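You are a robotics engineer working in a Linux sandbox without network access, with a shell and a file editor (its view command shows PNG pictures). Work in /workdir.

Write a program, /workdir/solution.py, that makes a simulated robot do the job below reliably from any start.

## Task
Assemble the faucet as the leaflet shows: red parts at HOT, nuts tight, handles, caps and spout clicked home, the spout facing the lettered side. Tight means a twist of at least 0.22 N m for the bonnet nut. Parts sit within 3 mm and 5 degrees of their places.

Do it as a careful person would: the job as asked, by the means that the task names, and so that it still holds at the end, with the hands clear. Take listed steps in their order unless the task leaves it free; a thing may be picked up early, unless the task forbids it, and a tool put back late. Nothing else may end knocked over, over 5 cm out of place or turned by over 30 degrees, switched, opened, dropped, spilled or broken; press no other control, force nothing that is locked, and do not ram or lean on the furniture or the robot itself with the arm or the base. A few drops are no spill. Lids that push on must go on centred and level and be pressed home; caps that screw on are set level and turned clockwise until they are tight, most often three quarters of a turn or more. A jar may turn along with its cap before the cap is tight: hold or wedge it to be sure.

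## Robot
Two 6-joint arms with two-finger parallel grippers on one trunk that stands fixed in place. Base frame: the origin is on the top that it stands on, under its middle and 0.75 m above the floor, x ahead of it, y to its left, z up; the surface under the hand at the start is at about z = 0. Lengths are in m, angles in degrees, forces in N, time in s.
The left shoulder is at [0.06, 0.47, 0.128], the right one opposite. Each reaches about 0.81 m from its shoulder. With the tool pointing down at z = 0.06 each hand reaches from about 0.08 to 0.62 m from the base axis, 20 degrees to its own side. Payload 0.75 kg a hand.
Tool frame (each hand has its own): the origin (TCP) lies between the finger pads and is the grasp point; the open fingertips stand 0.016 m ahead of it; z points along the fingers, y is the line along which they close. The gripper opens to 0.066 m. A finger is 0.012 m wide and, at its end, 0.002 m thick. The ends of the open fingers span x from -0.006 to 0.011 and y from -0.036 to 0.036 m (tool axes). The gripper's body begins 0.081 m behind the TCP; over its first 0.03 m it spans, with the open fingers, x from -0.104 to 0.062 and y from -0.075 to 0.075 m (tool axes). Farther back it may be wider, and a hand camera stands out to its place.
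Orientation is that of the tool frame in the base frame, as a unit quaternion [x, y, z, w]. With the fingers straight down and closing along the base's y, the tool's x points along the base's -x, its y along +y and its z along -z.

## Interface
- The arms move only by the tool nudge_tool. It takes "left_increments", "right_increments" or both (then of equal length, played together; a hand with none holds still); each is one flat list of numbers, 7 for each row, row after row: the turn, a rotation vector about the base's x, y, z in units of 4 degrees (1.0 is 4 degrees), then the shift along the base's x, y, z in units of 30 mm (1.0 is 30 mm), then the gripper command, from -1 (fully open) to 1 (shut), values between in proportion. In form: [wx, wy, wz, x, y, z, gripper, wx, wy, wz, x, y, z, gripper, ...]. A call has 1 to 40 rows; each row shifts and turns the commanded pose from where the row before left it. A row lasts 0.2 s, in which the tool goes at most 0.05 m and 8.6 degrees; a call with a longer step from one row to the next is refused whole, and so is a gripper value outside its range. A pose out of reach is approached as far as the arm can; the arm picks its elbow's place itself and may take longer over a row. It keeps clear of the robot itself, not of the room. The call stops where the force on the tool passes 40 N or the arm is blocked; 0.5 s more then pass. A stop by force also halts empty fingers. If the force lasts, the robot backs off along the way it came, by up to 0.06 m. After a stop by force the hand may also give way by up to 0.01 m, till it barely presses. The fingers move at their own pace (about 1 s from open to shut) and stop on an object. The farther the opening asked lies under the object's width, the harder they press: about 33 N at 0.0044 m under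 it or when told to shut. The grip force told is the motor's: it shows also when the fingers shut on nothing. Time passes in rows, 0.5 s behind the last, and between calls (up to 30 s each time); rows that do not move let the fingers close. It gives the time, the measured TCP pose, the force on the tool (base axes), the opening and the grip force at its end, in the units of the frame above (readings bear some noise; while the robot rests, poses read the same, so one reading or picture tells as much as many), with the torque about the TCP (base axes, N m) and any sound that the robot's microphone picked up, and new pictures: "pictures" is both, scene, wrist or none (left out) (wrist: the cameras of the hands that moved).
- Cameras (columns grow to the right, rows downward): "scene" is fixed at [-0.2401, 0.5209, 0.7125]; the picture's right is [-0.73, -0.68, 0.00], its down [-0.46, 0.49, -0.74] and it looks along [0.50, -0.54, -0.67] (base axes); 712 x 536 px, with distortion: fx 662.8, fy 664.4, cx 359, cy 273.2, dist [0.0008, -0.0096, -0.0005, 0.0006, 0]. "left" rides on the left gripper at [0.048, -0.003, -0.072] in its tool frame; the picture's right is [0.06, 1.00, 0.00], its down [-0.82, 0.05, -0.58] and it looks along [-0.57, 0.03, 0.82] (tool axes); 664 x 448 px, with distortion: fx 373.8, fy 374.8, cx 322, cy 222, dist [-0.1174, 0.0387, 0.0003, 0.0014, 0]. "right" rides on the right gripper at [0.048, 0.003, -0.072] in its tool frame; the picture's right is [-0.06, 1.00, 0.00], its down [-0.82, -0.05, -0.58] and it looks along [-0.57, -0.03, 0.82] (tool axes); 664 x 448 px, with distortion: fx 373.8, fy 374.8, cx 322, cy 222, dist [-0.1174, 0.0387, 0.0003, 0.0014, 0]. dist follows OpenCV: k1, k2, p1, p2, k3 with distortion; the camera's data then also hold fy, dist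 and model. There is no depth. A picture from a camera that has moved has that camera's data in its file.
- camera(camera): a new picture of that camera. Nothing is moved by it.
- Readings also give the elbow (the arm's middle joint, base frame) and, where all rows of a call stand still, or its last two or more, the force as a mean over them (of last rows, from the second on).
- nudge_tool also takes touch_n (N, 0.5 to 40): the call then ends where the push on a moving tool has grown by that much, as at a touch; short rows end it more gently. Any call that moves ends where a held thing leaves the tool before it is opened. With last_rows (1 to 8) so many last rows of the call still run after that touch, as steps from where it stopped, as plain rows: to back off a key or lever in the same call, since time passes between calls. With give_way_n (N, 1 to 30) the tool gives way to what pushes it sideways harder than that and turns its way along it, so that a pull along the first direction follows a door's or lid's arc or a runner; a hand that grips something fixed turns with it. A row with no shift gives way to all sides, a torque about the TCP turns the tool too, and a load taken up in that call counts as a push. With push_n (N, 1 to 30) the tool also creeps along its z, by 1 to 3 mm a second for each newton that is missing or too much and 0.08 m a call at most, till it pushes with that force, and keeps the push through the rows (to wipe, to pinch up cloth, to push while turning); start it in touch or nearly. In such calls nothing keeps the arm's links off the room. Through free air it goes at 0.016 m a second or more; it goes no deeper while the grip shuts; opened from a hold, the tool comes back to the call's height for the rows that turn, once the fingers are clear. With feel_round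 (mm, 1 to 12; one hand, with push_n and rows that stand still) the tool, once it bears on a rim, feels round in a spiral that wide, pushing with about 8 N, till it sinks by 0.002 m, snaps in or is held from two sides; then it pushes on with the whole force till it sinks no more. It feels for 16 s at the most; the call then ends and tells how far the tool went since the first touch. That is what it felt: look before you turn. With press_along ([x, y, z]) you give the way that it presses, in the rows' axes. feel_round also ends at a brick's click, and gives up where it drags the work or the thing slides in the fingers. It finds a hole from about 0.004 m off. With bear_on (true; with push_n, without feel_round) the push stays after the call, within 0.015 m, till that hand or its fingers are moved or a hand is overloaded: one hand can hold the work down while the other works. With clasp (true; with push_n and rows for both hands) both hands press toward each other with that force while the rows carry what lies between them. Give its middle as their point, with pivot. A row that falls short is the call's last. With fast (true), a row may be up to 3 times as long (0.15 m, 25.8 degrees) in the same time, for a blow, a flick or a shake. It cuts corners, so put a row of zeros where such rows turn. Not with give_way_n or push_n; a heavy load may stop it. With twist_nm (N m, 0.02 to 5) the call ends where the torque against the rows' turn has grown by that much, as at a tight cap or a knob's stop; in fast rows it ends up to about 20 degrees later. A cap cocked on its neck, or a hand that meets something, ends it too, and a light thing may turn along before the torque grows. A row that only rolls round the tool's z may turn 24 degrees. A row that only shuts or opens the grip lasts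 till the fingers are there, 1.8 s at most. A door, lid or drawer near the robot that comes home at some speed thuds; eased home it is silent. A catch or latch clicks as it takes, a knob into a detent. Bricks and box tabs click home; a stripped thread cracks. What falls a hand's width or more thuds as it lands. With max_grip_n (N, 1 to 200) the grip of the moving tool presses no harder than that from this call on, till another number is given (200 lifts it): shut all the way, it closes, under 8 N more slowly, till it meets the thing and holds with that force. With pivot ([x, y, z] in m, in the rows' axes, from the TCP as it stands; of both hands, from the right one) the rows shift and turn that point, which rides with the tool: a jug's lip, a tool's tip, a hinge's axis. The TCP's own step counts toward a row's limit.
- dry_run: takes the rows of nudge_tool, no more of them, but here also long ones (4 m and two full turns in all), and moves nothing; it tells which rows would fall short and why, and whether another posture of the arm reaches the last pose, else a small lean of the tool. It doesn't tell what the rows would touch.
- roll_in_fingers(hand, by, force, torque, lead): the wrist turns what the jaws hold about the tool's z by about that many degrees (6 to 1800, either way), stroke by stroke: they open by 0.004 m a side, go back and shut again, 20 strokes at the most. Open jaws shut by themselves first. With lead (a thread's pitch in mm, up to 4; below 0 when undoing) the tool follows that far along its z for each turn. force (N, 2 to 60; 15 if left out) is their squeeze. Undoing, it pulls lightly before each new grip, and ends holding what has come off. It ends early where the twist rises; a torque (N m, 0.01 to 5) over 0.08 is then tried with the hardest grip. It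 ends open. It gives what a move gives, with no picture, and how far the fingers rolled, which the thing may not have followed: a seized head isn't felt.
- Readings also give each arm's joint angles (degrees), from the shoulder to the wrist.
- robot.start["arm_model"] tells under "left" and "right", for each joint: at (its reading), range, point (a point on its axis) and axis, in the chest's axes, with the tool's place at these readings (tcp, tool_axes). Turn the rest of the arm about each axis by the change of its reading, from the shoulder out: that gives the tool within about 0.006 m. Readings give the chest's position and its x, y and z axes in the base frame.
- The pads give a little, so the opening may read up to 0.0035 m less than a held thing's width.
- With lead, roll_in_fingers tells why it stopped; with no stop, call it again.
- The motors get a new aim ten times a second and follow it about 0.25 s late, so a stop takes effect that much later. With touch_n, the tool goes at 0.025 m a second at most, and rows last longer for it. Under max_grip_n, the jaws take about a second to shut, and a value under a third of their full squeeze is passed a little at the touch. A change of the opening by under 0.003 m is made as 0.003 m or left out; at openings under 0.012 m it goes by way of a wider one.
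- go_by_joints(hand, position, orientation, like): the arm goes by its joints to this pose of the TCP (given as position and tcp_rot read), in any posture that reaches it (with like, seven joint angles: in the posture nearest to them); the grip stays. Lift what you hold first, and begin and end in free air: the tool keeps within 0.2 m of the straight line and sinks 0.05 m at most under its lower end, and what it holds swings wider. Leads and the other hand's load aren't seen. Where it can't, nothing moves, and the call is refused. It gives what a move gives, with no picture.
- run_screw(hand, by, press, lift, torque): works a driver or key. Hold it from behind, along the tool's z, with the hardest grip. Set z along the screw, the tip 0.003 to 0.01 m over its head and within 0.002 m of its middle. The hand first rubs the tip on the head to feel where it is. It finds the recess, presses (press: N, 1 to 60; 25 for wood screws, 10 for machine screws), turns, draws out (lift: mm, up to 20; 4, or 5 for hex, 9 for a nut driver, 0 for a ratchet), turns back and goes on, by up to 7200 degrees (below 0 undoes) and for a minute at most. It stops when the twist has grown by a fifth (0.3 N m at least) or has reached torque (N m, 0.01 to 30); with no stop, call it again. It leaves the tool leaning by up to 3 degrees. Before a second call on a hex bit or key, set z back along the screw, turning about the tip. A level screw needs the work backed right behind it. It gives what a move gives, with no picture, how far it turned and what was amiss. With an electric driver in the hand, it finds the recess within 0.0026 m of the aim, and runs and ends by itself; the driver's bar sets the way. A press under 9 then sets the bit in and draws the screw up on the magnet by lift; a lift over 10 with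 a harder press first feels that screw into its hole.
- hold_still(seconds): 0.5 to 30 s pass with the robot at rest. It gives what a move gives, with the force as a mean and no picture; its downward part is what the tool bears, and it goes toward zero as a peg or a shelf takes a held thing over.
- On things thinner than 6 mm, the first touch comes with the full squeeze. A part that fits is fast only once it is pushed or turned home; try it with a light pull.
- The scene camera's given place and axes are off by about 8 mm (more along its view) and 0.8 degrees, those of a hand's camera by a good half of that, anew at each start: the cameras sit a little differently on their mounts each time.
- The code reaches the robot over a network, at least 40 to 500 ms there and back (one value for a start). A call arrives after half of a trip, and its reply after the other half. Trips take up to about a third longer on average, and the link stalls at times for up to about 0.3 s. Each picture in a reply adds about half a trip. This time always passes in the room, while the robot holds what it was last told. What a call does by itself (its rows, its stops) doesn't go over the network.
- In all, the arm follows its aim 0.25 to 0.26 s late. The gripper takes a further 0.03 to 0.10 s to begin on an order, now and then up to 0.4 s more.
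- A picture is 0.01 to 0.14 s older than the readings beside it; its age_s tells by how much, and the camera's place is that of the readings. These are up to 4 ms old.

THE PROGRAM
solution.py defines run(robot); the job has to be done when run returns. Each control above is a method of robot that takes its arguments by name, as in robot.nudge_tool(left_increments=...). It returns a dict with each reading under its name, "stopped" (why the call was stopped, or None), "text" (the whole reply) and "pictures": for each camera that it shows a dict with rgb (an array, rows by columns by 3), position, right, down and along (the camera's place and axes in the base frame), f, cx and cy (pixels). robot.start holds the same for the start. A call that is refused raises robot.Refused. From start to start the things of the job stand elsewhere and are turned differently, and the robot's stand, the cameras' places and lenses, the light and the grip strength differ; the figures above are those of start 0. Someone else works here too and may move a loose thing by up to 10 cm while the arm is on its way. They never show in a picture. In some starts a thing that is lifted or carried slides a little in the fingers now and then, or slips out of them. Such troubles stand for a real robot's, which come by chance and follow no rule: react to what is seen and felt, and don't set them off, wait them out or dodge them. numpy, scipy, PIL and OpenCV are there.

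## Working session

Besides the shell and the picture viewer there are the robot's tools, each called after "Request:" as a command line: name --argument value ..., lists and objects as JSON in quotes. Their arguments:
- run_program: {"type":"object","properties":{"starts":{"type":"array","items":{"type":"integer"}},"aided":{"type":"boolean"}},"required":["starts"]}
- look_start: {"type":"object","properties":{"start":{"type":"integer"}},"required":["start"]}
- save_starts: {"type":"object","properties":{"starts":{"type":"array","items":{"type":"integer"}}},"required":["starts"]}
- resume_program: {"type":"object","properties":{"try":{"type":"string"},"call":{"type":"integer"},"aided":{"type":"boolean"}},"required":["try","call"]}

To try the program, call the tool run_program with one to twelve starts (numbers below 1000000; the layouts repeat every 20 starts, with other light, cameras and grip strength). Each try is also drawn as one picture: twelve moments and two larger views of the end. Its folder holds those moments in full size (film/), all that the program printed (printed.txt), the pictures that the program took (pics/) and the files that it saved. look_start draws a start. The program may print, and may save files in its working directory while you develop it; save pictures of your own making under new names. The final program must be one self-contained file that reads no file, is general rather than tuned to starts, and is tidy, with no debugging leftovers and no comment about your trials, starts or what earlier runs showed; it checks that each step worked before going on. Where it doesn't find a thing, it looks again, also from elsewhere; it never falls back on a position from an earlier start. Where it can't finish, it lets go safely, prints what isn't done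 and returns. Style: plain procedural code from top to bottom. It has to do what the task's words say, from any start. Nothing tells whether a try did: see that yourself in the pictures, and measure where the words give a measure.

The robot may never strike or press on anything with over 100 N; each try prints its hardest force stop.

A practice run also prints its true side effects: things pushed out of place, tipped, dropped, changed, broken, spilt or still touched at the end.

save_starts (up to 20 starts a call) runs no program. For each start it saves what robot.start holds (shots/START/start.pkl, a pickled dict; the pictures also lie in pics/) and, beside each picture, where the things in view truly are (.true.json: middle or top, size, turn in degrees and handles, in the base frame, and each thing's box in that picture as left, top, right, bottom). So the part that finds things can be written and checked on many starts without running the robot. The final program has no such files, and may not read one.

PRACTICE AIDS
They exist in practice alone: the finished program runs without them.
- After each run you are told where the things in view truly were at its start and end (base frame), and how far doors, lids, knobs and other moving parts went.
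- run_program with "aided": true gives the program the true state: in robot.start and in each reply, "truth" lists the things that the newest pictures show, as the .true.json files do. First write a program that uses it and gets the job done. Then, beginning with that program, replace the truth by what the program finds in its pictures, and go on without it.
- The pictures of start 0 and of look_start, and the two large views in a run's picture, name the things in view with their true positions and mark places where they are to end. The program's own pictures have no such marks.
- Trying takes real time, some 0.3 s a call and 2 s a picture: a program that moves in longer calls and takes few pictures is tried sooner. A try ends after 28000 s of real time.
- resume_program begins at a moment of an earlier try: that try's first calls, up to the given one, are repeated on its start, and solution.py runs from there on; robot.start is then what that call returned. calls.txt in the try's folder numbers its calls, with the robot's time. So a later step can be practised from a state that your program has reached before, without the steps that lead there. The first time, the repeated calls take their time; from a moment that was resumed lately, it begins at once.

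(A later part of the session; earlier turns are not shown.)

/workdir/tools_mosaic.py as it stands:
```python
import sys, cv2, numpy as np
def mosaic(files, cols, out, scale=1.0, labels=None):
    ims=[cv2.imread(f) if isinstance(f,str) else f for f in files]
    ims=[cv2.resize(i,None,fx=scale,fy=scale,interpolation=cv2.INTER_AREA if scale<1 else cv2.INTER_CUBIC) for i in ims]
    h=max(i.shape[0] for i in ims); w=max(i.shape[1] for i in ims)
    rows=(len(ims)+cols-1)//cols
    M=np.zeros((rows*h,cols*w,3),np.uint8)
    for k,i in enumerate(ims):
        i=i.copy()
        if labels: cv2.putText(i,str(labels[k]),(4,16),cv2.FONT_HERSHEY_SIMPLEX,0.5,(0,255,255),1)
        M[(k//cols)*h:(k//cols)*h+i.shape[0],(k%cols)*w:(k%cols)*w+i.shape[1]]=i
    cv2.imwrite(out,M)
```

```bash
cd /workdir; cat src/30_see.py src/40_body.py; cat offline.py; cat dev.py; cat solution.py
```

```text
# ---------------------------------------------------------------- pictures and edges

ANY = (0.0, 0.0, 0.0)  # an edge whose colours on either side are not known
FINGER = np.array([[-1.39, -0.07, 16.36], [6.0, -0.07, 16.35], [-25.48, 6.73, -50.05],
                   [8.54, 1.85, 16.0], [16.06, 18.78, -21.79]]) * MM


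def project(view, points):
    """Pixels at which the view's camera sees points of the base frame."""
    X = (np.asarray(points) - view.camera[:3, 3]) @ view.camera[:3, :3]
    depth = np.maximum(X[..., 2], 1e-3)
    x, y = X[..., 0] / depth, X[..., 1] / depth
    k1, k2, p1, p2, k3 = view.dist
    r = np.minimum(x * x + y * y, 2.0)
    gain = 1 + r * (k1 + r * (k2 + r * k3))
    x, y = x * gain + 2 * p1 * x * y + p2 * (r + 2 * x * x), y * gain + p1 * (r + 2 * y * y) + 2 * p2 * x * y
    return np.stack([view.K[0, 0] * x + view.K[0, 2], view.K[1, 1] * y + view.K[1, 2]], -1)


def on_level(view, pixels, z):
    """Where the rays through these pixels meet the level z."""
    flat = cv2.undistortPointsIter(np.asarray(pixels, float).reshape(-1, 1, 2), view.K, view.dist,
                                   None, None, (3, 20, 1e-7)).reshape(-1, 2)
    rays = np.c_[flat, np.ones(len(flat))] @ view.camera[:3, :3].T
    return view.camera[:3, 3] + rays * ((z - view.camera[2, 3]) / np.minimum(rays[:, 2], -1e-3))[:, None]


def sample(image, pixels):
    grid = pixels.reshape(len(pixels), -1, 2).astype(np.float32)
    values = cv2.remap(image, grid[..., 0], grid[..., 1], cv2.INTER_LINEAR, borderMode=cv2.BORDER_REPLICATE)
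    return values.reshape(pixels.shape[:-1] + image.shape[2:])


def in_sight(view, pixels):
    """Which pixels lie in the picture and are not covered by the fingers or what they hold."""
    rows, columns = view.covered.shape
    u = np.clip(np.rint(pixels[..., 0]).astype(int), 0, columns - 1)
    v = np.clip(np.rint(pixels[..., 1]).astype(int), 0, rows - 1)
    return view.covered[v, u] == 0


def place_camera(view):
    """Set the view's camera pose and the fingers' outline from the present calibration."""
    view.tool = tool_pose(view.hand, view.q)
    view.camera = view.tool @ camera_mount(view.hand)
    view.covered = np.full(view.lab.shape[:2], 255, np.uint8)
    view.covered[4:-4, 4:-4] = 0
    tip, corner, inner, outer_tip, outer = FINGER
    beyond = outer + 0.45 * (outer - outer_tip)
    outline = np.array([inner + 0.3 * (inner - tip), tip, corner, outer_tip, beyond,
                        [0.021, 0.06, -0.043], [0.0, 0.06, -0.075]])
    dense = np.concatenate([np.linspace(a, b, 12) for a, b in zip(outline, np.roll(outline, -1, 0))])
    for side in (1, -1):
        pixels = project(view, apply(view.tool, (dense + [0, view.width / 2, 0]) * [1, side, 1]))
        polygon = [np.rint(np.clip(pixels, -2000, 2000)).astype(np.int32)]
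        cv2.fillPoly(view.covered, polygon, 255)
        cv2.polylines(view.covered, polygon, True, 255, 7)
    return view


def make_view(hand, picture):
    smooth = cv2.GaussianBlur(picture["rgb"].astype(np.float32) / 255, (0, 0), 0.8)
    K = np.array([[picture["f"], 0, picture["cx"]], [0, picture["fy"], picture["cy"]], [0, 0, 1]])
    arm = S.arm[hand]
    return place_camera(SimpleNamespace(hand=hand, q=arm.q.copy(), width=arm.width, K=K,
                                        dist=np.array(picture["dist"], float),
                                        lab=cv2.cvtColor(smooth, cv2.COLOR_RGB2Lab)))


def look(hand):
    """A new picture from a hand's camera, taken at rest."""
    reply = play(hand, [S.arm[hand].q], loaded=True, pictures="wrist")
    pictures = reply["pictures"] if hand in reply["pictures"] else S.robot.camera(camera=hand)["pictures"]
    return make_view(hand, pictures[hand])


def line_edge(a, b, count, outward, colour):
    """Rows of [point, tangent, outward direction, change of Lab colour going outward] along a line."""
    a, b = np.array(a, float), np.array(b, float)
    points = a + ((np.arange(count) + 0.5) / count)[:, None] * (b - a)
    return np.c_[points, np.tile([*unit(b - a), *outward, *colour], (count, 1))]


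def ring_edge(centre, radius, count, colour):
    """The same round a level circle."""
    a = np.arange(count) * 2 * np.pi / count
    out = np.c_[np.cos(a), np.sin(a), 0 * a]
    return np.c_[centre + radius * out, -out[:, 1], out[:, 0], 0 * a, out, np.tile(colour, (count, 1))]


def carried(T, edges):
    R = T[:3, :3].T
    return np.c_[apply(T, edges[:, :3]), edges[:, 3:6] @ R, edges[:, 6:9] @ R, edges[:, 9:]]


def edge_pixels(view, edges):
    """Pixels of edge points and their outward normals in the picture."""
    pixels = project(view, edges[:, :3])
    along = unit(project(view, edges[:, :3] + 1e-4 * edges[:, 3:6]) - pixels)
    normals = np.c_[-along[:, 1], along[:, 0]]
    outward = project(view, edges[:, :3] + 1e-4 * edges[:, 6:9]) - pixels
    return pixels, normals * np.where((outward * normals).sum(1) < 0, -1, 1)[:, None]


def match_edges(view, edges, reach, masked=True):
    """Look for each edge point along its normal, up to reach pixels away."""
    pixels, normals = edge_pixels(view, edges)
    rows, columns = view.covered.shape
    inside = (pixels > 4).all(1) & (pixels < [columns - 5, rows - 5]).all(1)
    seen = in_sight(view, pixels) if masked else inside
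    edges, pixels, normals = edges[seen], pixels[seen], normals[seen]
    if len(edges) == 0:
        return SimpleNamespace(points=np.zeros((0, 3)), pixels=pixels, normals=normals, weight=np.zeros(0), tried=0)
    s = np.arange(-reach - 1, reach + 1.01, 0.5)
    along = np.c_[-normals[:, 1], normals[:, 0]]
    grid = (pixels[:, None, None] + s[None, :, None, None] * normals[:, None, None]
            + np.array([-1.0, 0.0, 1.0])[None, None, :, None] * along[:, None, None])
    profile = sample(view.lab, grid).mean(2)
    change, s = profile[:, 2:] - profile[:, :-2], s[1:-1]
    colour = edges[:, None, 9:]
    strength = np.where(colour.any(2), (change * colour).sum(2), np.linalg.norm(change, axis=2))
    a, b, c = strength[:, :-2], strength[:, 1:-1], strength[:, 2:]
    merit = np.where((b >= a) & (b >= c), np.sqrt(np.maximum(b, 0)), 0) * np.exp(-0.7 * (s[1:-1] / reach) ** 2)
    k, i = merit.argmax(1), np.arange(len(edges))
    a, b, c = a[i, k], b[i, k], c[i, k]
    offset = s[k + 1] + 0.25 * (a - c) / np.minimum(a - 2 * b + c, -1e-6)
    found = pixels + np.clip(offset, -reach, reach)[:, None] * normals
    good = (merit[i, k] > 0) & (b > 1.2) & (in_sight(view, found) | (not masked))
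    return SimpleNamespace(points=edges[good, :3], pixels=found[good], normals=normals[good],
                           weight=np.minimum(b[good] / 4, 1.0), tried=len(edges))


def misfit(view, match, points, scale):
    """Distances in pixels of points from their edges, the gradients of these, and robust weights."""
    pixels = project(view, points)
    residual = ((pixels - match.pixels) * match.normals).sum(1)
    moved = project(view, points[None] + 1e-5 * np.eye(3)[:, None])
    gradient = ((moved - pixels) * match.normals).sum(2).T / 1e-5
    return residual, gradient, match.weight / (1 + (residual / scale) ** 2)


# ---------------------------------------------------------------- the faucet body and the calibration

BLOCK = np.array([55.0, 140.0, 41.8]) * MM  # half width, half length, height
PLATE = 56.5 * MM
BOSS = {"hot": np.array([0, 101.7, 75.7]) * MM, "middle": np.array([0, 0, 80.0]) * MM,
        "cold": np.array([0, -101.7, 75.7]) * MM}  # the middle of each mouth, in the body's frame
LABEL = np.array([[-51.0, 71.6], [-31.8, 71.6], [-31.8, 131.8], [-51.0, 131.8]]) * MM
ARM_DOUBT = np.r_[np.radians([1.5, 0.8, 0.8, 4.0, 2.0, 2.0]), [4 * MM] * 3, np.radians([0.45] * 3)]


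def body_edges(eye):
    """Edges of the body that show from this point, both in the body's frame."""
    always, far, near = [], [], []
    for side, colour in ((1, (0, -0.8, 0.6)), (-1, (0, 0, 1))):
        corners = np.c_[LABEL * [1, side], [BLOCK[2]] * 4]
        for a, b in zip(corners, np.roll(corners, -1, 0)):
            count = int(np.linalg.norm(b - a) / (3.5 * MM))
            always.append(line_edge(a, b, count, unit(a + b - 2 * corners.mean(0)), colour))
        x, y, z = (BLOCK - 0.5 * MM) * [side, side, 1]
        far.append(line_edge((x, -0.13, z), (x, 0.13, z), 40, (side, 0, 0), (0.8, -0.6, 0)))
        far.append(line_edge((-0.048, y, z), (0.048, y, z), 16, (0, side, 0), (0.8, -0.6, 0)))
        x = side * 27.5 * MM
        far.append(line_edge((x, -0.075, PLATE), (x, 0.075, PLATE), 30, (side, 0, 0), (0, 0.7, 0.7)))
    for name, mouth in BOSS.items():
        outer, bore, lip, depth = np.array((13.93, 9.3, 10.43, 1.4) if name == "middle" else (14.35, 10.39, 11.35, 1.2)) * MM
        if not S.mounted[name]:
            far.append(ring_edge(mouth, outer, 32, (0, 0, -1)))
            far.append(ring_edge(mouth - depth * UP, bore, 32, (0.7, 0, 0.7)))
            near.append(ring_edge(mouth, lip, 32, (0.7, 0, 0.7)))
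    edges = np.concatenate(always)
    for group, side in ((far, -1), (near, 1)):
        for edge in group:
            edges = np.r_[edges, edge[side * (unit(eye - edge[:, :3]) * edge[:, 6:9]).sum(1) > 0.03]]
    return edges


def match_body(view, body, reach):
    """Body edges found in the view, with their points in the body's frame."""
    edges = body_edges(apply(inverse(body), view.camera[:3, 3]))
    match = match_edges(view, carried(body, edges), reach)
    match.points = apply(inverse(body), match.points)
    return match


def match_fingers(view, reach):
    """Finger edges found in the view, with their points in the tool's frame."""
    edges = []
    for side in (1, -1):
        tip, corner, inner, outer_tip, outer = (FINGER + [0, view.width / 2, 0]) * [1, side, 1]
        edges += [line_edge(tip + 0.15 * (corner - tip), corner + 0.15 * (tip - corner), 8, (0, -side, 0), (1, 0, 0)),
                  line_edge(tip + 0.05 * (inner - tip), inner, 24, (0, -side, 0), (1, 0, 0)),
                  line_edge(outer_tip + 0.05 * (outer - outer_tip), outer, 24, (0.8, 0.6 * side, 0.3), (1, 0, 0))]
    match = match_edges(view, carried(view.tool, np.concatenate(edges)), reach, masked=False)
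    match.points = apply(inverse(view.tool), match.points)
    return match


def label_guess(view):
    """A rough pose of the body from the HOT and COLD labels in a view; None if neither shows whole."""
    a, b = view.lab[..., 1], view.lab[..., 2]
    found = []
    for side, mask in ((1, (a > 26) & (a > 1.15 * b)), (-1, b < -14)):
        mask = cv2.morphologyEx(mask.astype(np.uint8), cv2.MORPH_CLOSE, np.ones((3, 3), np.uint8))
        for contour in cv2.findContours(mask, cv2.RETR_EXTERNAL, cv2.CHAIN_APPROX_NONE)[0]:
            if cv2.contourArea(contour) < 200:
                continue
            outline = (on_level(view, contour[:, 0], BLOCK[2])[:, :2] / MM).astype(np.float32)
            centre, (short, long), yaw = cv2.minAreaRect(outline)
            if short > long:
                short, long, yaw = long, short, yaw + 90
            filled = cv2.contourArea(cv2.convexHull(outline)) / (short * long + 1e-9)
            if 52 < long < 72 and 15 < short < 25 and filled > 0.88:
                found.append((side, np.array(centre) * MM, wrapped(yaw, 180)))
    if not found:
        return None
    R = spin(UP, np.median([yaw for _, _, yaw in found]))
    origins = [centre - R[:2, :2] @ (LABEL.mean(0) * [1, side]) for side, centre, _ in found]
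    return pose([*np.median(origins, 0), 0.0], R)


def fit_body(view, body, reaches):
    """Fit the body, free in all six ways, to one view; gives the last match and its good share."""
    start = body
    doubt = np.array([0.02] * 3 + [0.1] * 3)
    for reach in reaches:
        match = match_body(view, body, reach)
        for _ in range(4):
            points = apply(body, match.points)
            r, g, w = misfit(view, match, points, max(0.6, reach / 5))
            J = np.c_[g, np.cross(points - body[:3, 3], g)]
            step = np.linalg.solve(J.T * w @ J + np.diag(doubt ** -2), J.T * w @ r + difference(start, body) / doubt ** 2)
            body = nudged(body, -step)
    return match, (np.abs(r) < 1.0).sum() / max(match.tried, 1)


def adjust():
    """Solve for joint offsets, camera mounts and the body's place from all edges matched so far."""
    for scale in (30, 10, 4, 2, 1, 0.7, 0.7):
        H, g = np.zeros((27, 27)), np.zeros(27)
        for k, hand in enumerate(HANDS):
            own = slice(12 * k, 12 * k + 12)
            H[own, own] += np.diag(ARM_DOUBT ** -2)
            g[own] += S.arm[hand].error / ARM_DOUBT ** 2
        H[24:, 24:] += np.eye(3)
        for view in S.calibration:
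            first = 12 * HANDS.index(view.hand)
            tool, joints, axes = forward(view.hand, view.q + S.arm[view.hand].error[:6])
            view.camera = tool @ camera_mount(view.hand)
            for match, frame in ((view.body, S.body), (view.fingers, tool)):
                if match is None:
                    continue
                points = apply(frame, match.points)
                r, d, w = misfit(view, match, points, scale)
                J = np.zeros((len(r), 27))
                lever = np.cross(points - view.camera[:3, 3], d)
                J[:, first + 6:first + 12] = -np.c_[d @ view.camera[:3, :3], lever @ view.camera[:3, :3]]
                if frame is S.body:
                    J[:, first:first + 6] = -(np.cross(axes[:, None], points[None] - joints[:, None]) * d).sum(2).T
                    J[:, 24:] = np.c_[d[:, :2], np.cross(points - frame[:3, 3], d)[:, 2]]
                H += 0.2 * J.T * w @ J
                g += 0.2 * J.T * w @ r
        step = -np.linalg.solve(H, g)
        for k, hand in enumerate(HANDS):
            S.arm[hand].error += step[12 * k:12 * k + 12]
        S.body = nudged(S.body, np.r_[step[24:26], 0, 0, 0, step[26]])


def calibrate_fingers(view):
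    """Place the hand's camera on its mount from the outline of the empty fingers."""
    view.body = None
    S.calibration.append(view)
    for reach in (45, 30, 15, 8, 4):
        view.fingers = match_fingers(view, reach)
        adjust()
        place_camera(view)


def calibrate_body(view):
    """Add a view of the body to the calibration if its edges can be matched."""
    guesses = [guess for guess in (label_guess(view), S.body if S.body_seen else None) if guess is not None]
    fits = [fit_body(view, guess, (14, 10, 7, 5, 3, 3)) + (guess,) for guess in guesses]
    if not fits:
        return False
    match, share, guess = max(fits, key=lambda fit: fit[1])
    if share < 0.6 or len(match.points) < 70:
        return False
    if not S.body_seen:
        S.body, S.body_seen = guess, True
    view.body, view.fingers = match, match_fingers(view, 4)
    S.calibration.append(view)
    adjust()
    return True


def refine_calibration():
    """Match all calibration views anew from the joint solution and solve again."""
    for reach in (5, 3):
        for view in S.calibration:
            place_camera(view)
            view.fingers = match_fingers(view, reach)
            if view.body is not None:
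                view.body = match_body(view, S.body, reach)
        adjust()


import pickle,glob,numpy as np,cv2,time
import prog as P
from prog import *
from tools_mosaic import mosaic
np.set_printoptions(precision=2,suppress=True,linewidth=170)
def recs(run): return [dict(pickle.load(open(f,'rb')),file=f) for f in sorted(glob.glob(f'/workdir/runs/{run}/rec/*.pkl'))]
def init(start):
    S.arm={h:load_arm(start,h) for h in HANDS}; take_readings(start); S.calibration=[]; S.body=np.eye(4); S.body_seen=False; S.mounted={k:[] for k in BOSS}
def viewof(d,h=None):
    h=h or [k for k in d['pictures'] if k!='scene'][0]
    take_readings(d); v=make_view(h,d['pictures'][h]); v.rgb=d['pictures'][h]['rgb']; return v
def show(v,pts=(),scale=1,box=None,cols=((0,255,0),(0,0,255),(255,0,255),(255,255,0)),gamma=1):
    rgb=v.rgb if hasattr(v,'rgb') else (cv2.cvtColor(v.lab,cv2.COLOR_Lab2RGB)*255).astype(np.uint8)
    im=(255*(rgb[...,::-1]/255.)**gamma).astype(np.uint8); x0=y0=0
    if box is not None:
        x0,y0=int(box[0]-box[2]),int(box[1]-box[2]); im=cv2.warpAffine(im,np.float32([[1,0,-x0],[0,1,-y0]]),(2*int(box[2]),2*int(box[2])))
    im=cv2.resize(im,None,fx=scale,fy=scale,interpolation=cv2.INTER_CUBIC)
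    for k,Q in enumerate(pts):
        for u,w in Q:
            if abs(u)<3000 and abs(w)<3000: cv2.circle(im,(int(round((u-x0+.5)*scale-.5)),int(round((w-y0+.5)*scale-.5))),1,cols[k%len(cols)],-1)
    return im[::-1,::-1].copy()
def calib_str():
    return ' | '.join(f"{h[0]} {np.degrees(a.error[:6]).round(1)} {(a.error[6:9]*1e3).round(1)} {np.degrees(a.error[9:]).round(1)}" for h,a in S.arm.items())+f" body {(S.body[:2,3]*1e3).round(1)} {heading(S.body[:3,0]):.2f}"
import numpy as np, pickle, os, sys
from kin import *
np.set_printoptions(precision=4,suppress=True,linewidth=170)
class Dev:
    def __init__(s,robot):
        s.robot=robot; s.r=robot.start; s.n=0
        st=robot.start if 'arm_model' in robot.start else pickle.load(open('/workdir/shots/0/start.pkl','rb'))
        s.arm={h:Arm(st,h) for h in ('left','right')}
        s.cmd={h:read_pose(s.r,h) for h in s.arm}; s.grip={h:-1 for h in s.arm}
        s.log=[]; os.makedirs('rec',exist_ok=True); s.rec(s.r,'start')
    def rec(s,r,tag,**kw):
        d={k:v for k,v in r.items() if k!='pictures'}; d['tag']=tag; d['cmd']={h:s.cmd[h].copy() for h in s.cmd}; d.update(kw)
        if r.get('pictures'):
            pickle.dump(dict(d,pictures=r['pictures']),open(f'rec/{len(s.log):04d}.pkl','wb'))
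        s.log.append(d); pickle.dump(s.log,open('log.pkl','wb'))
    def rows(s,h,poses,grip):
        out=[]; c=s.cmd[h]
        for T in poses:
            out+=list(Rot.from_matrix(T[:3,:3]@c[:3,:3].T).as_rotvec(degrees=True)/4)+list((T[:3,3]-c[:3,3])/0.03)+[grip]; c=T
        s.cmd[h]=c.copy(); return [float(x) for x in out]
    def line(s,A,B,step=0.03,turn=6,nmin=1):
        w=Rot.from_matrix(B[:3,:3]@A[:3,:3].T).as_rotvec(); d=B[:3,3]-A[:3,3]
        n=int(max(nmin,np.ceil(np.linalg.norm(d)/step),np.ceil(np.degrees(np.linalg.norm(w))/turn)))
        return [pose(A[:3,3]+d*k/n,Rot.from_rotvec(w*k/n).as_matrix()@A[:3,:3]) for k in range(1,n+1)]
    def go(s,tag='',pics='none',hold=0,step=0.03,turn=6,grip=None,kw={},**targets):
        if grip is not None:
            for h in targets: s.grip[h]=grip
        n=max(len(s.line(s.cmd[h],T,step,turn)) for h,T in targets.items())
        a={h+'_increments':s.rows(h,s.line(s.cmd[h],T,step,turn,n)+[T]*hold,s.grip[h]) for h,T in targets.items()}
        s.r=s.robot.nudge_tool(pictures=pics,**a,**kw); s.rec(s.r,tag)
        if s.r['stopped']: print(tag,'STOPPED',s.r['stopped'])
        return s.r
    def err(s,h):
        T=read_pose(s.r,h); C=s.cmd[h]
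        return np.r_[(T[:3,3]-C[:3,3])*1000,Rot.from_matrix(T[:3,:3]@C[:3,:3].T).as_rotvec(degrees=True)].round(2)
def truth(r,name): return [t for t in r['truth'] if t['name']==name]
import sys; sys.path.insert(0,'/workdir')
from dev import *
def run(robot):
    d=Dev(robot); rng=np.random.default_rng(1)
    b=np.array(truth(robot.start,'faucet body')[0]['centre']); b[2]=0.06
    d.go(left=pose([0.22,0.25,0.24],rot()),right=pose([0.22,-0.22,0.24],rot()))
    d.go(left=pose([0.27,0.27,0.16],rot()),right=pose([0.25,-0.22,0.16],rot()))
    q0={h:d.arm[h].ik(d.cmd[h],read_q(d.r,h))[0] for h in d.arm}
    seq=list(np.arange(0,2.1,0.3))+list(np.arange(1.8,-2.1,-0.3))+list(np.arange(-1.8,0.1,0.3))
    for x in seq: d.go('tri',**{h:d.arm[h].fk(q0[h]+np.radians(x)) for h in d.arm})
    for k in range(25): d.go('rnd',hold=k%3,**{h:d.arm[h].fk(q0[h]+np.radians(rng.uniform(-2,2,6))) for h in d.arm})
    for h,sg in (('left',1),('right',-1)):
        o='right' if h=='left' else 'left'
        d.go(**{o:pose([0.22,-sg*0.36,0.26],rot()),h:pose([0.22,sg*0.2,0.24],rot())})
        k=0
        while k<20:
            yaw=rng.uniform(-70,70) if k%4 else rng.uniform(-180,180)
            R=rot(yaw,rng.uniform(-25,10) if k%3 else 0,rng.uniform(-15,15) if k%3 else 0)
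            look=R.apply([-0.42,0,0.9]); look/=np.linalg.norm(look)
            c=b+[rng.uniform(-.02,.02),sg*rng.uniform(0.0,0.11),0]-look*rng.uniform(0.15,0.27)
            p=c-R.apply([0.048,0,-0.072])
            T=pose(p,R); q,ok=d.arm[h].ik(T,read_q(d.r,h))
            if not ok or p[2]<0.125 or p[0]>0.36 or p[0]<0.14 or (np.abs(q-d.arm[h].rng.mean(1))>np.ptp(d.arm[h].rng,axis=1)/2-0.15).any() or q[2]<0.4: continue
            if h=='right' and p[0]>b[0]+0.0 and p[1]<b[1]-0.1: continue
            if np.degrees(abs(q[5]-read_q(d.r,h)[5]))>150: continue
            d.go('view',pics='wrist',hold=1,grip=[-1,-1,-1,0,-1,1,-1,-0.5,-1,0.5][k%10],**{h:T}); k+=1
            print(h,p,yaw,d.err(h))
        d.go(**{h:pose([0.22,sg*0.2,0.26],rot())},grip=-1)
```

View /workdir/start0/pics/000_scene.png

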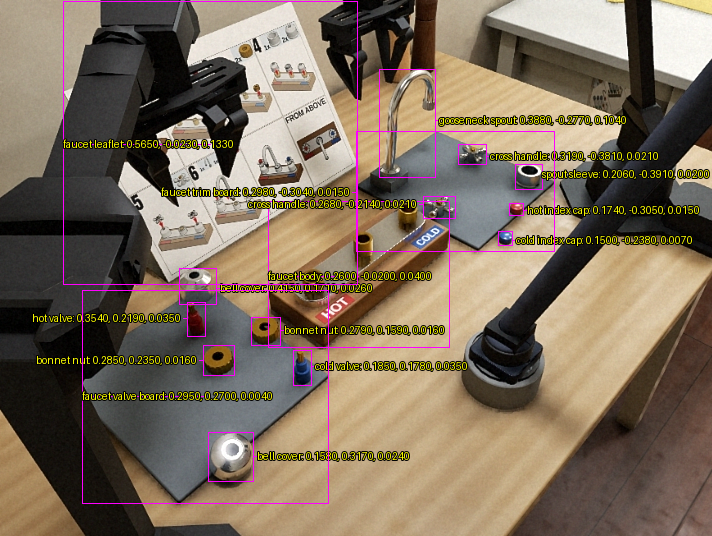

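```bash
cd /workdir; ls runs runs/002_start0 runs/002_start0/pics | head -100; cat shots/0/pics/000_scene.true.json | head -c 5000; ls tmp | head -80
```

```text
runs:
002_start0
003_start0
003_start11
003_start2
003_start6

runs/002_start0:
calls.txt
film
film.png
pics
printed.txt
solution.py

runs/002_start0/pics:
000_left.json
000_left.png
000_right.json
000_right.png
000_scene.json
000_scene.png
001_left.json
001_left.png
002_right.json
002_right.png
003_right.json
003_right.png
004_right.json
004_right.png
006_right.json
006_right.png
007_right.json
007_right.png
008_right.json
008_right.png
009_right.json
009_right.png
010_right.json
010_right.png
012_right.json
012_right.png
013_right.json
013_right.png
014_right.json
014_right.png
016_right.json
016_right.png
017_right.json
017_right.png
018_right.json
018_right.png
019_right.json
019_right.png
021_left.json
021_left.png
022_left.json
022_left.png
023_left.json
023_left.png
024_left.json
024_left.png
026_left.json
026_left.png
027_left.json
027_left.png
028_left.json
028_left.png
030_scene.json
030_scene.png
{"time_s": 0.0, "things": [{"name": "faucet body", "centre": [0.26, -0.02, 0.04], "size": [0.28, 0.11, 0.08], "yaw": -90.0, "tilt": 0, "foot_top_z": [0.0, 0.08], "box": [268, 201, 449, 347]}, {"name": "hot valve", "centre": [0.354, 0.219, 0.035], "size": [0.02, 0.02, 0.054], "yaw": -68.0, "tilt": 0, "foot_top_z": [0.008, 0.062], "box": [187, 302, 205, 336]}, {"name": "bell cover", "centre": [0.415, 0.171, 0.026], "size": [0.049, 0.049, 0.035], "yaw": -165.0, "tilt": 0, "foot_top_z": [0.008, 0.043], "box": [179, 268, 216, 304]}, {"name": "cold valve", "centre": [0.185, 0.178, 0.035], "size": [0.02, 0.02, 0.054], "yaw": 103.0, "tilt": 0, "foot_top_z": [0.008, 0.062], "box": [293, 350, 311, 385]}, {"name": "bell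 cover", "centre": [0.158, 0.317, 0.024], "size": [0.049, 0.049, 0.035], "yaw": -9.0, "tilt": 18, "foot_top_z": [-0.001, 0.049], "box": [208, 432, 253, 481]}, {"name": "spout sleeve", "centre": [0.206, -0.391, 0.02], "size": [0.042, 0.042, 0.024], "yaw": -83.0, "tilt": 0, "foot_top_z": [0.008, 0.032], "box": [515, 164, 542, 189]}, {"name": "bonnet nut", "centre": [0.279, 0.159, 0.016], "size": [0.038, 0.038, 0.016], "yaw": 32.0, "tilt": 0, "foot_top_z": [0.008, 0.024], "box": [251, 317, 280, 345]}, {"name": "cross handle", "centre": [0.268, -0.214, 0.021], "size": [0.056, 0.056, 0.026], "yaw": 102.0, "tilt": 0, "foot_top_z": [0.008, 0.035], "box": [423, 196, 455, 218]}, {"name": "hot index cap", "centre": [0.174, -0.305, 0.015], "size": [0.021, 0.021, 0.014], "yaw": -168.0, "tilt": 0, "foot_top_z": [0.008, 0.022], "box": [509, 203, 523, 215]}, {"name": "bonnet nut", "centre": [0.285, 0.235, 0.016], "size": [0.038, 0.038, 0.016], "yaw": -23.0, "tilt": 0, "foot_top_z": [0.008, 0.024], "box": [203, 345, 234, 375]}, {"name": "cross handle", "centre": [0.319, -0.381, 0.021], "size": [0.056, 0.056, 0.026], "yaw": -112.0, "tilt": 0, "foot_top_z": [0.008, 0.035], "box": [458, 144, 486, 164]}, {"name": "cold index cap", "centre": [0.15, -0.238, 0.007], "size": [0.021, 0.021, 0.014], "yaw": 45.0, "tilt": 0, "foot_top_z": [0.0, 0.014], "box": [498, 231, 512, 245]}, {"name": "gooseneck spout", "centre": [0.388, -0.277, 0.104], "size": [0.036, 0.129, 0.19], "yaw": 1.0, "tilt": 3, "foot_top_z": [0.006, 0.202], "box": [379, 69, 435, 177]}, {"name": "faucet valve board", "centre": [0.295, 0.27, 0.004], "size": [0.24, 0.26, 0.008], "yaw": -90.0, "tilt": 0, "foot_top_z": [0.0, 0.008], "box": [82, 290, 328, 503]}, {"name": "faucet leaflet", "centre": [0.565, -0.023, 0.133], "size": [0.42,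 0.193, 0.265], "yaw": -90.0, "tilt": 0, "foot_top_z": [0.0, 0.265], "box": [63, 1, 357, 284]}, {"name": "faucet trim board", "centre": [0.298, -0.304, 0.015], "size": [0.24, 0.26, 0.03], "yaw": -89.0, "tilt": 0, "foot_top_z": [0.0, 0.03], "box": [356, 131, 554, 251]}]}a.png
b.png
c.png
cal.pkl
sc0.png
sc12.png
sc18.png
sc6.png
views.pkl
views2.pkl
```

```bash
cd /workdir; python3 -c "
from tools_mosaic import mosaic
import cv2,glob
fs=sorted(glob.glob('runs/002_start0/pics/0[0-2]*_*.png'))
fs=[f for f in fs if 'scene' not in f]
ims=[cv2.imread(f)[::-1,::-1].copy() for f in fs]
mosaic(ims[2:14],3,'tmp/a.png',0.8,[f[-13:-4] for f in fs[2:14]])
mosaic(ims[14:],3,'tmp/b.png',0.8,[f[-13:-4] for f in fs[14:]])
"
```

```text
(no output)
```

View /workdir/tmp/a.png

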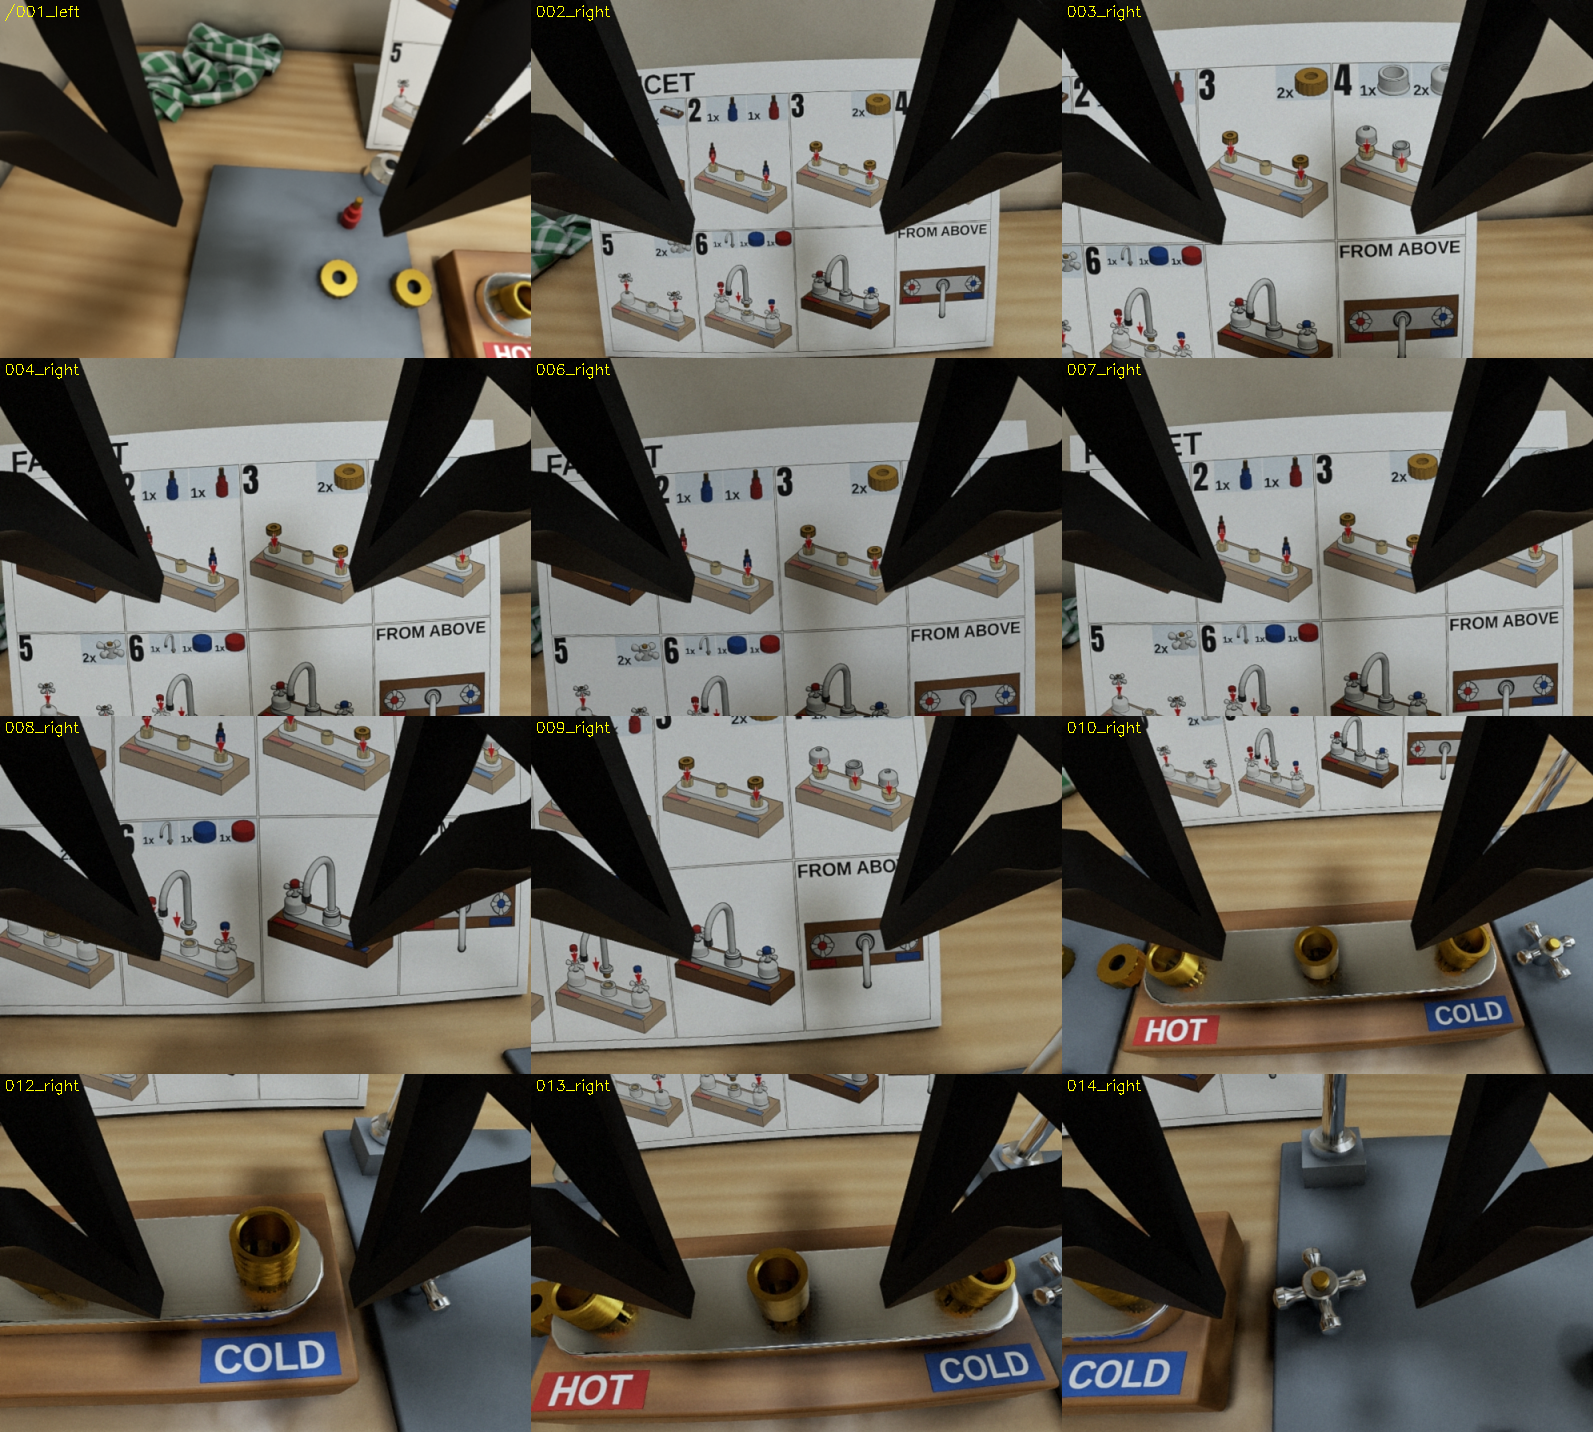

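View /workdir/tmp/b.png

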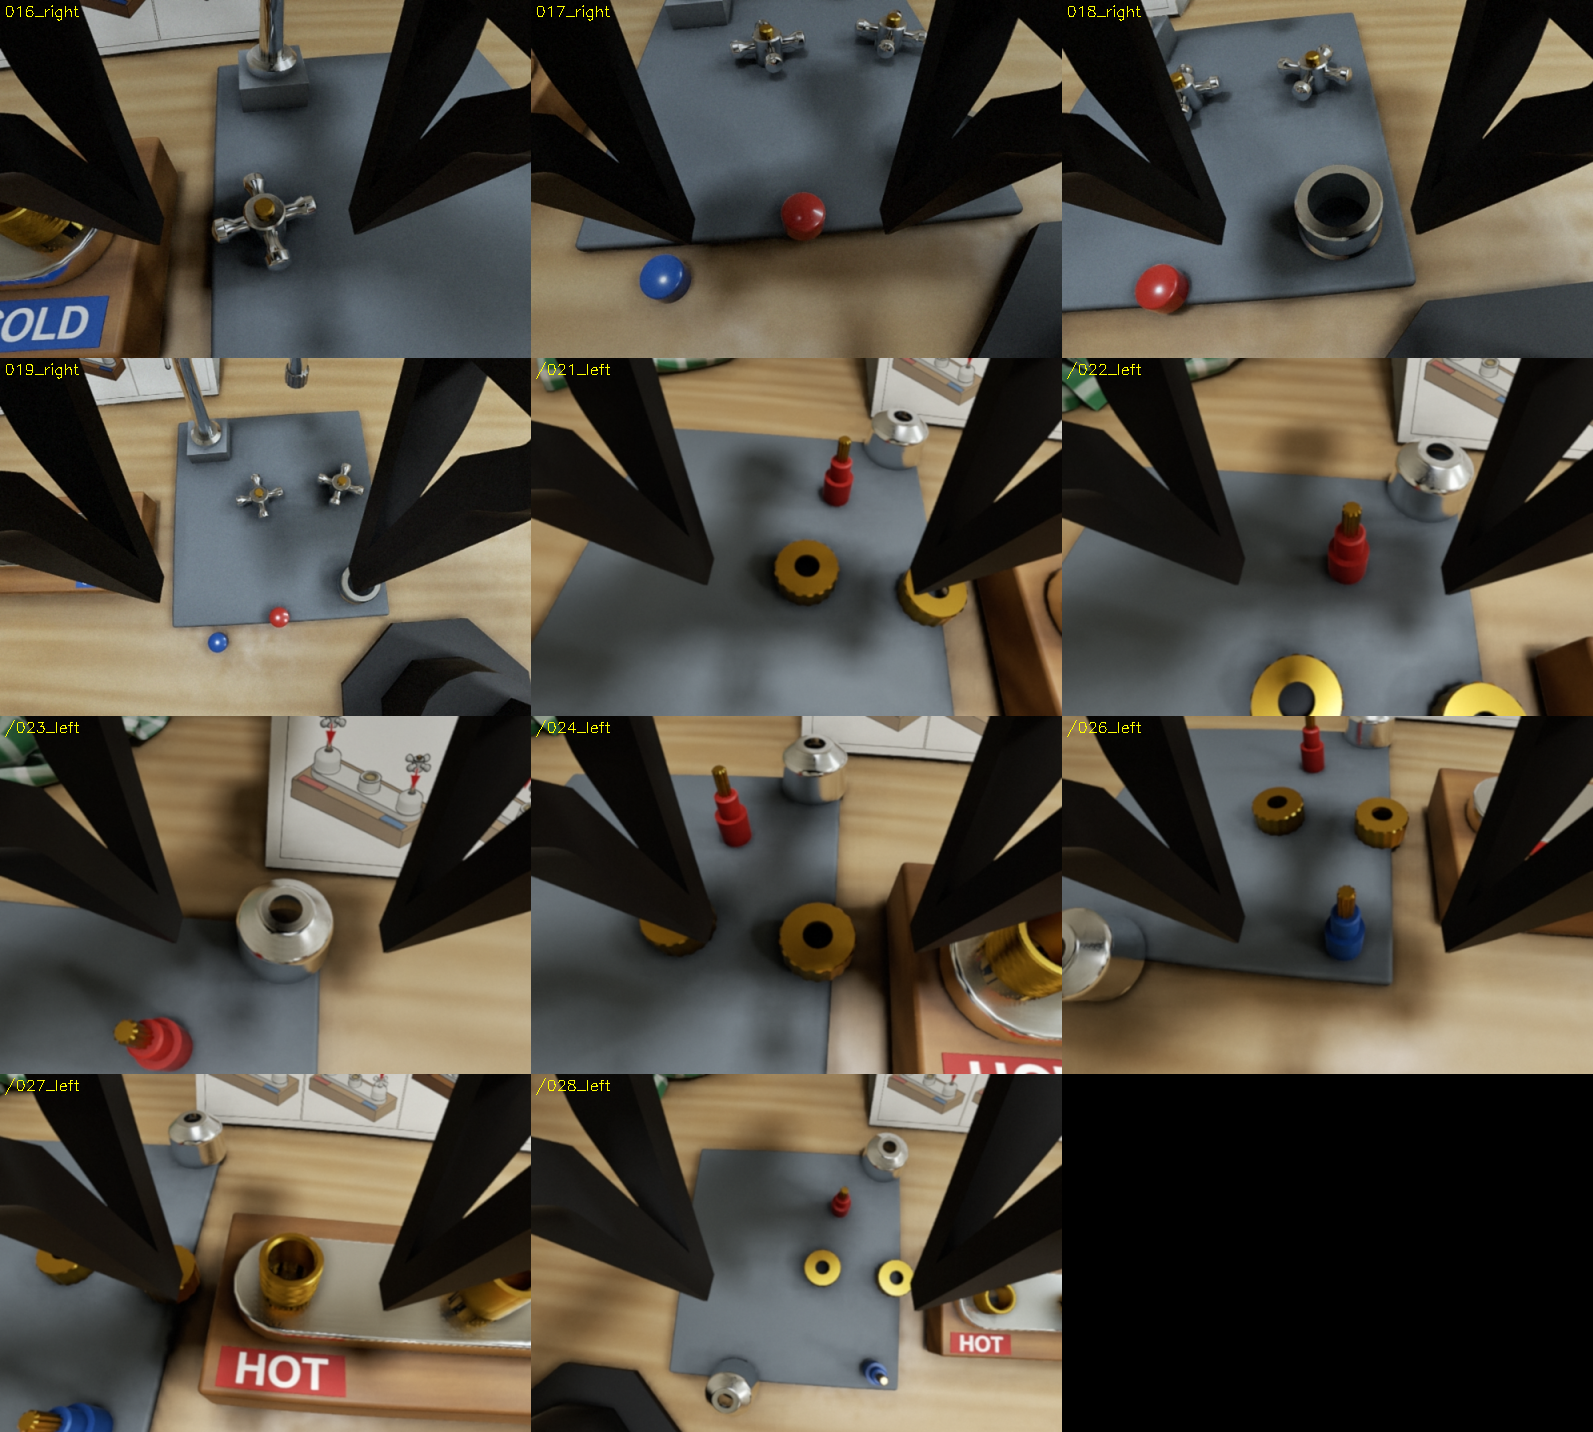

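```bash
cd /workdir; df -h . | tail -1; python3 -c "
import json,glob,numpy as np,pickle
np.set_printoptions(precision=3,suppress=True,linewidth=200)
for k in range(20):
    th={}
    for f in sorted(glob.glob(f'shots/{k}/pics/*.true.json')):
        for t in json.load(open(f))['things']: th[(t['name'],tuple(t['centre']))]=t
    th=list(th.values())
    g=lambda n:[t for t in th if t['name']==n]
    b=np.array(g('faucet body')[0]['centre']); L=g('faucet leaflet'); sp=g('gooseneck spout')
    s=f'{k:2d} body {b[:2]} {g(\"faucet body\")[0][\"yaw\"]:.0f}'
    if L: s+=f' leaf {(np.array(L[0][\"centre\"])-b)[:2]} {L[0][\"yaw\"]:.0f}'
    if sp:
        c=np.array(sp[0]['centre']); s+=f' spout {(c-b)[:2]} {sp[0][\"yaw\"]:.0f} near:'
        for t in th:
            if t['size'][0]<0.06 and t is not sp[0] and np.linalg.norm((np.array(t['centre'])-c)[:2])<0.125: s+=f' {t[\"name\"].split()[-1]}{(np.array(t[\"centre\"])-c)[:2]}'
    st=pickle.load(open(f'shots/{k}/start.pkl','rb'))
    print(s, '|',len([t for t in th if t['size'][0]<0.06]), np.array(st['left_position']).round(2), np.array(st['right_position']).round(2))
"
```

```text
/dev/vda        252G  1.9G   80G   3% /
 0 body [ 0.26 -0.02] -90 leaf [ 0.305 -0.003] -90 spout [ 0.128 -0.257] 1 near: handle[-0.069 -0.104] | 12 [0.29 0.21 0.29] [ 0.33 -0.12  0.26]
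 1 body [ 0.31 -0.07] -90 leaf [0.311 0.035] -91 spout [ 0.134 -0.281] -7 near: handle[-0.083  0.057] | 12 [0.31 0.18 0.26] [ 0.34 -0.1   0.26]
 2 body [ 0.31 -0.07] -90 leaf [0.307 0.025] -91 spout [ 0.142 -0.262] -2 near: handle[-0.101  0.029] | 12 [0.31 0.16 0.26] [ 0.33 -0.14  0.26]
 3 body [ 0.31 -0.07] -90 leaf [0.315 0.022] -92 spout [ 0.137 -0.263] 0 near: handle[-0.112  0.031] handle[-0.094 -0.075] | 11 [0.33 0.13 0.26] [ 0.33 -0.14  0.26]
 4 body [ 0.324 -0.067] -84 leaf [ 0.291 -0.003] -90 spout [ 0.122 -0.285] 7 near: handle[-0.064 -0.035] | 12 [0.32 0.16 0.26] [ 0.28 -0.08  0.28]
 5 body [ 0.275 -0.112] -96 leaf [0.284 0.116] -87 spout [ 0.112 -0.279] -1 near: handle[-0.107  0.036] handle[-0.091 -0.048] | 12 [0.32 0.15 0.26] [ 0.32 -0.14  0.29]
 6 body [0.321 0.036] -89 leaf [ 0.28  -0.005] -90 spout [ 0.123 -0.302] -3 near: handle[-0.088  0.05 ] handle[-0.092 -0.045] | 12 [0.36 0.3  0.26] [ 0.29 -0.05  0.26]
 7 body [0.31 0.03] -90 leaf [0.306 0.099] -92 spout [ 0.118 -0.272] 0 near: handle[-0.098  0.052] handle[-0.09 -0.05] | 12 [0.36 0.3  0.26] [ 0.29 -0.03  0.26]
 8 body [ 0.31 -0.07] -90 leaf [ 0.304 -0.052] -90 spout [ 0.146 -0.282] -3 near: | 12 [0.3  0.19 0.26] [ 0.34 -0.1   0.26]
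 9 body [ 0.31 -0.07] -90 leaf [ 0.302 -0.033] -87 spout [ 0.124 -0.277] -4 near: handle[-0.08  -0.096] | 12 [0.33 0.14 0.26] [ 0.34 -0.11  0.26]
10 body [ 0.31 -0.07] -90 leaf [ 0.292 -0.091] -89 spout [ 0.129 -0.258] 2 near: handle[-0.066  0.045] | 11 [0.33 0.14 0.26] [ 0.33 -0.12  0.26]
11 body [ 0.31 -0.12] -90 leaf [0.304 0.072] -91 spout [ 0.125 -0.265] 0 near: handle[-0.069  0.025] handle[-0.077 -0.098] | 12 [0.32 0.15 0.28] [ 0.32 -0.15  0.26]
12 body [ 0.31 -0.07] -90 leaf [0.293 0.074] -92 spout [ 0.11  -0.262] 1 near: handle[-0.09   0.044] handle[-0.083 -0.073] | 10 [0.26 0.13 0.31] [ 0.34 -0.1   0.26]
13 body [ 0.31 -0.07] -90 leaf [0.297 0.097] -92 spout [ 0.134 -0.263] -1 near: handle[-0.07  -0.014] | 12 [0.31 0.18 0.26] [ 0.34 -0.09  0.26]
14 body [ 0.31 -0.07] -90 leaf [0.309 0.011] -92 spout [ 0.136 -0.274] 0 near: handle[-0.079  0.045] handle[-0.069 -0.067] | 11 [0.33 0.13 0.26] [ 0.33 -0.14  0.26]
15 body [ 0.26 -0.12] -90 leaf [ 0.322 -0.049] -90 spout [ 0.132 -0.286] -3 near: handle[-0.086  0.075] handle[-0.114 -0.02 ] | 11 [0.29 0.05 0.26] [ 0.37 -0.28  0.26]Traceback (most recent call last):
  File "<string>", line 16, in <module>
    if t['size'][0]<0.06 and t is not sp[0] and np.linalg.norm((np.array(t['centre'])-c)[:2])<0.125: s+=f' {t["name"].split()[-1]}{(np.array(t["centre"])-c)[:2]}'
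       ~^^^^^^^^
KeyError: 'size'
```

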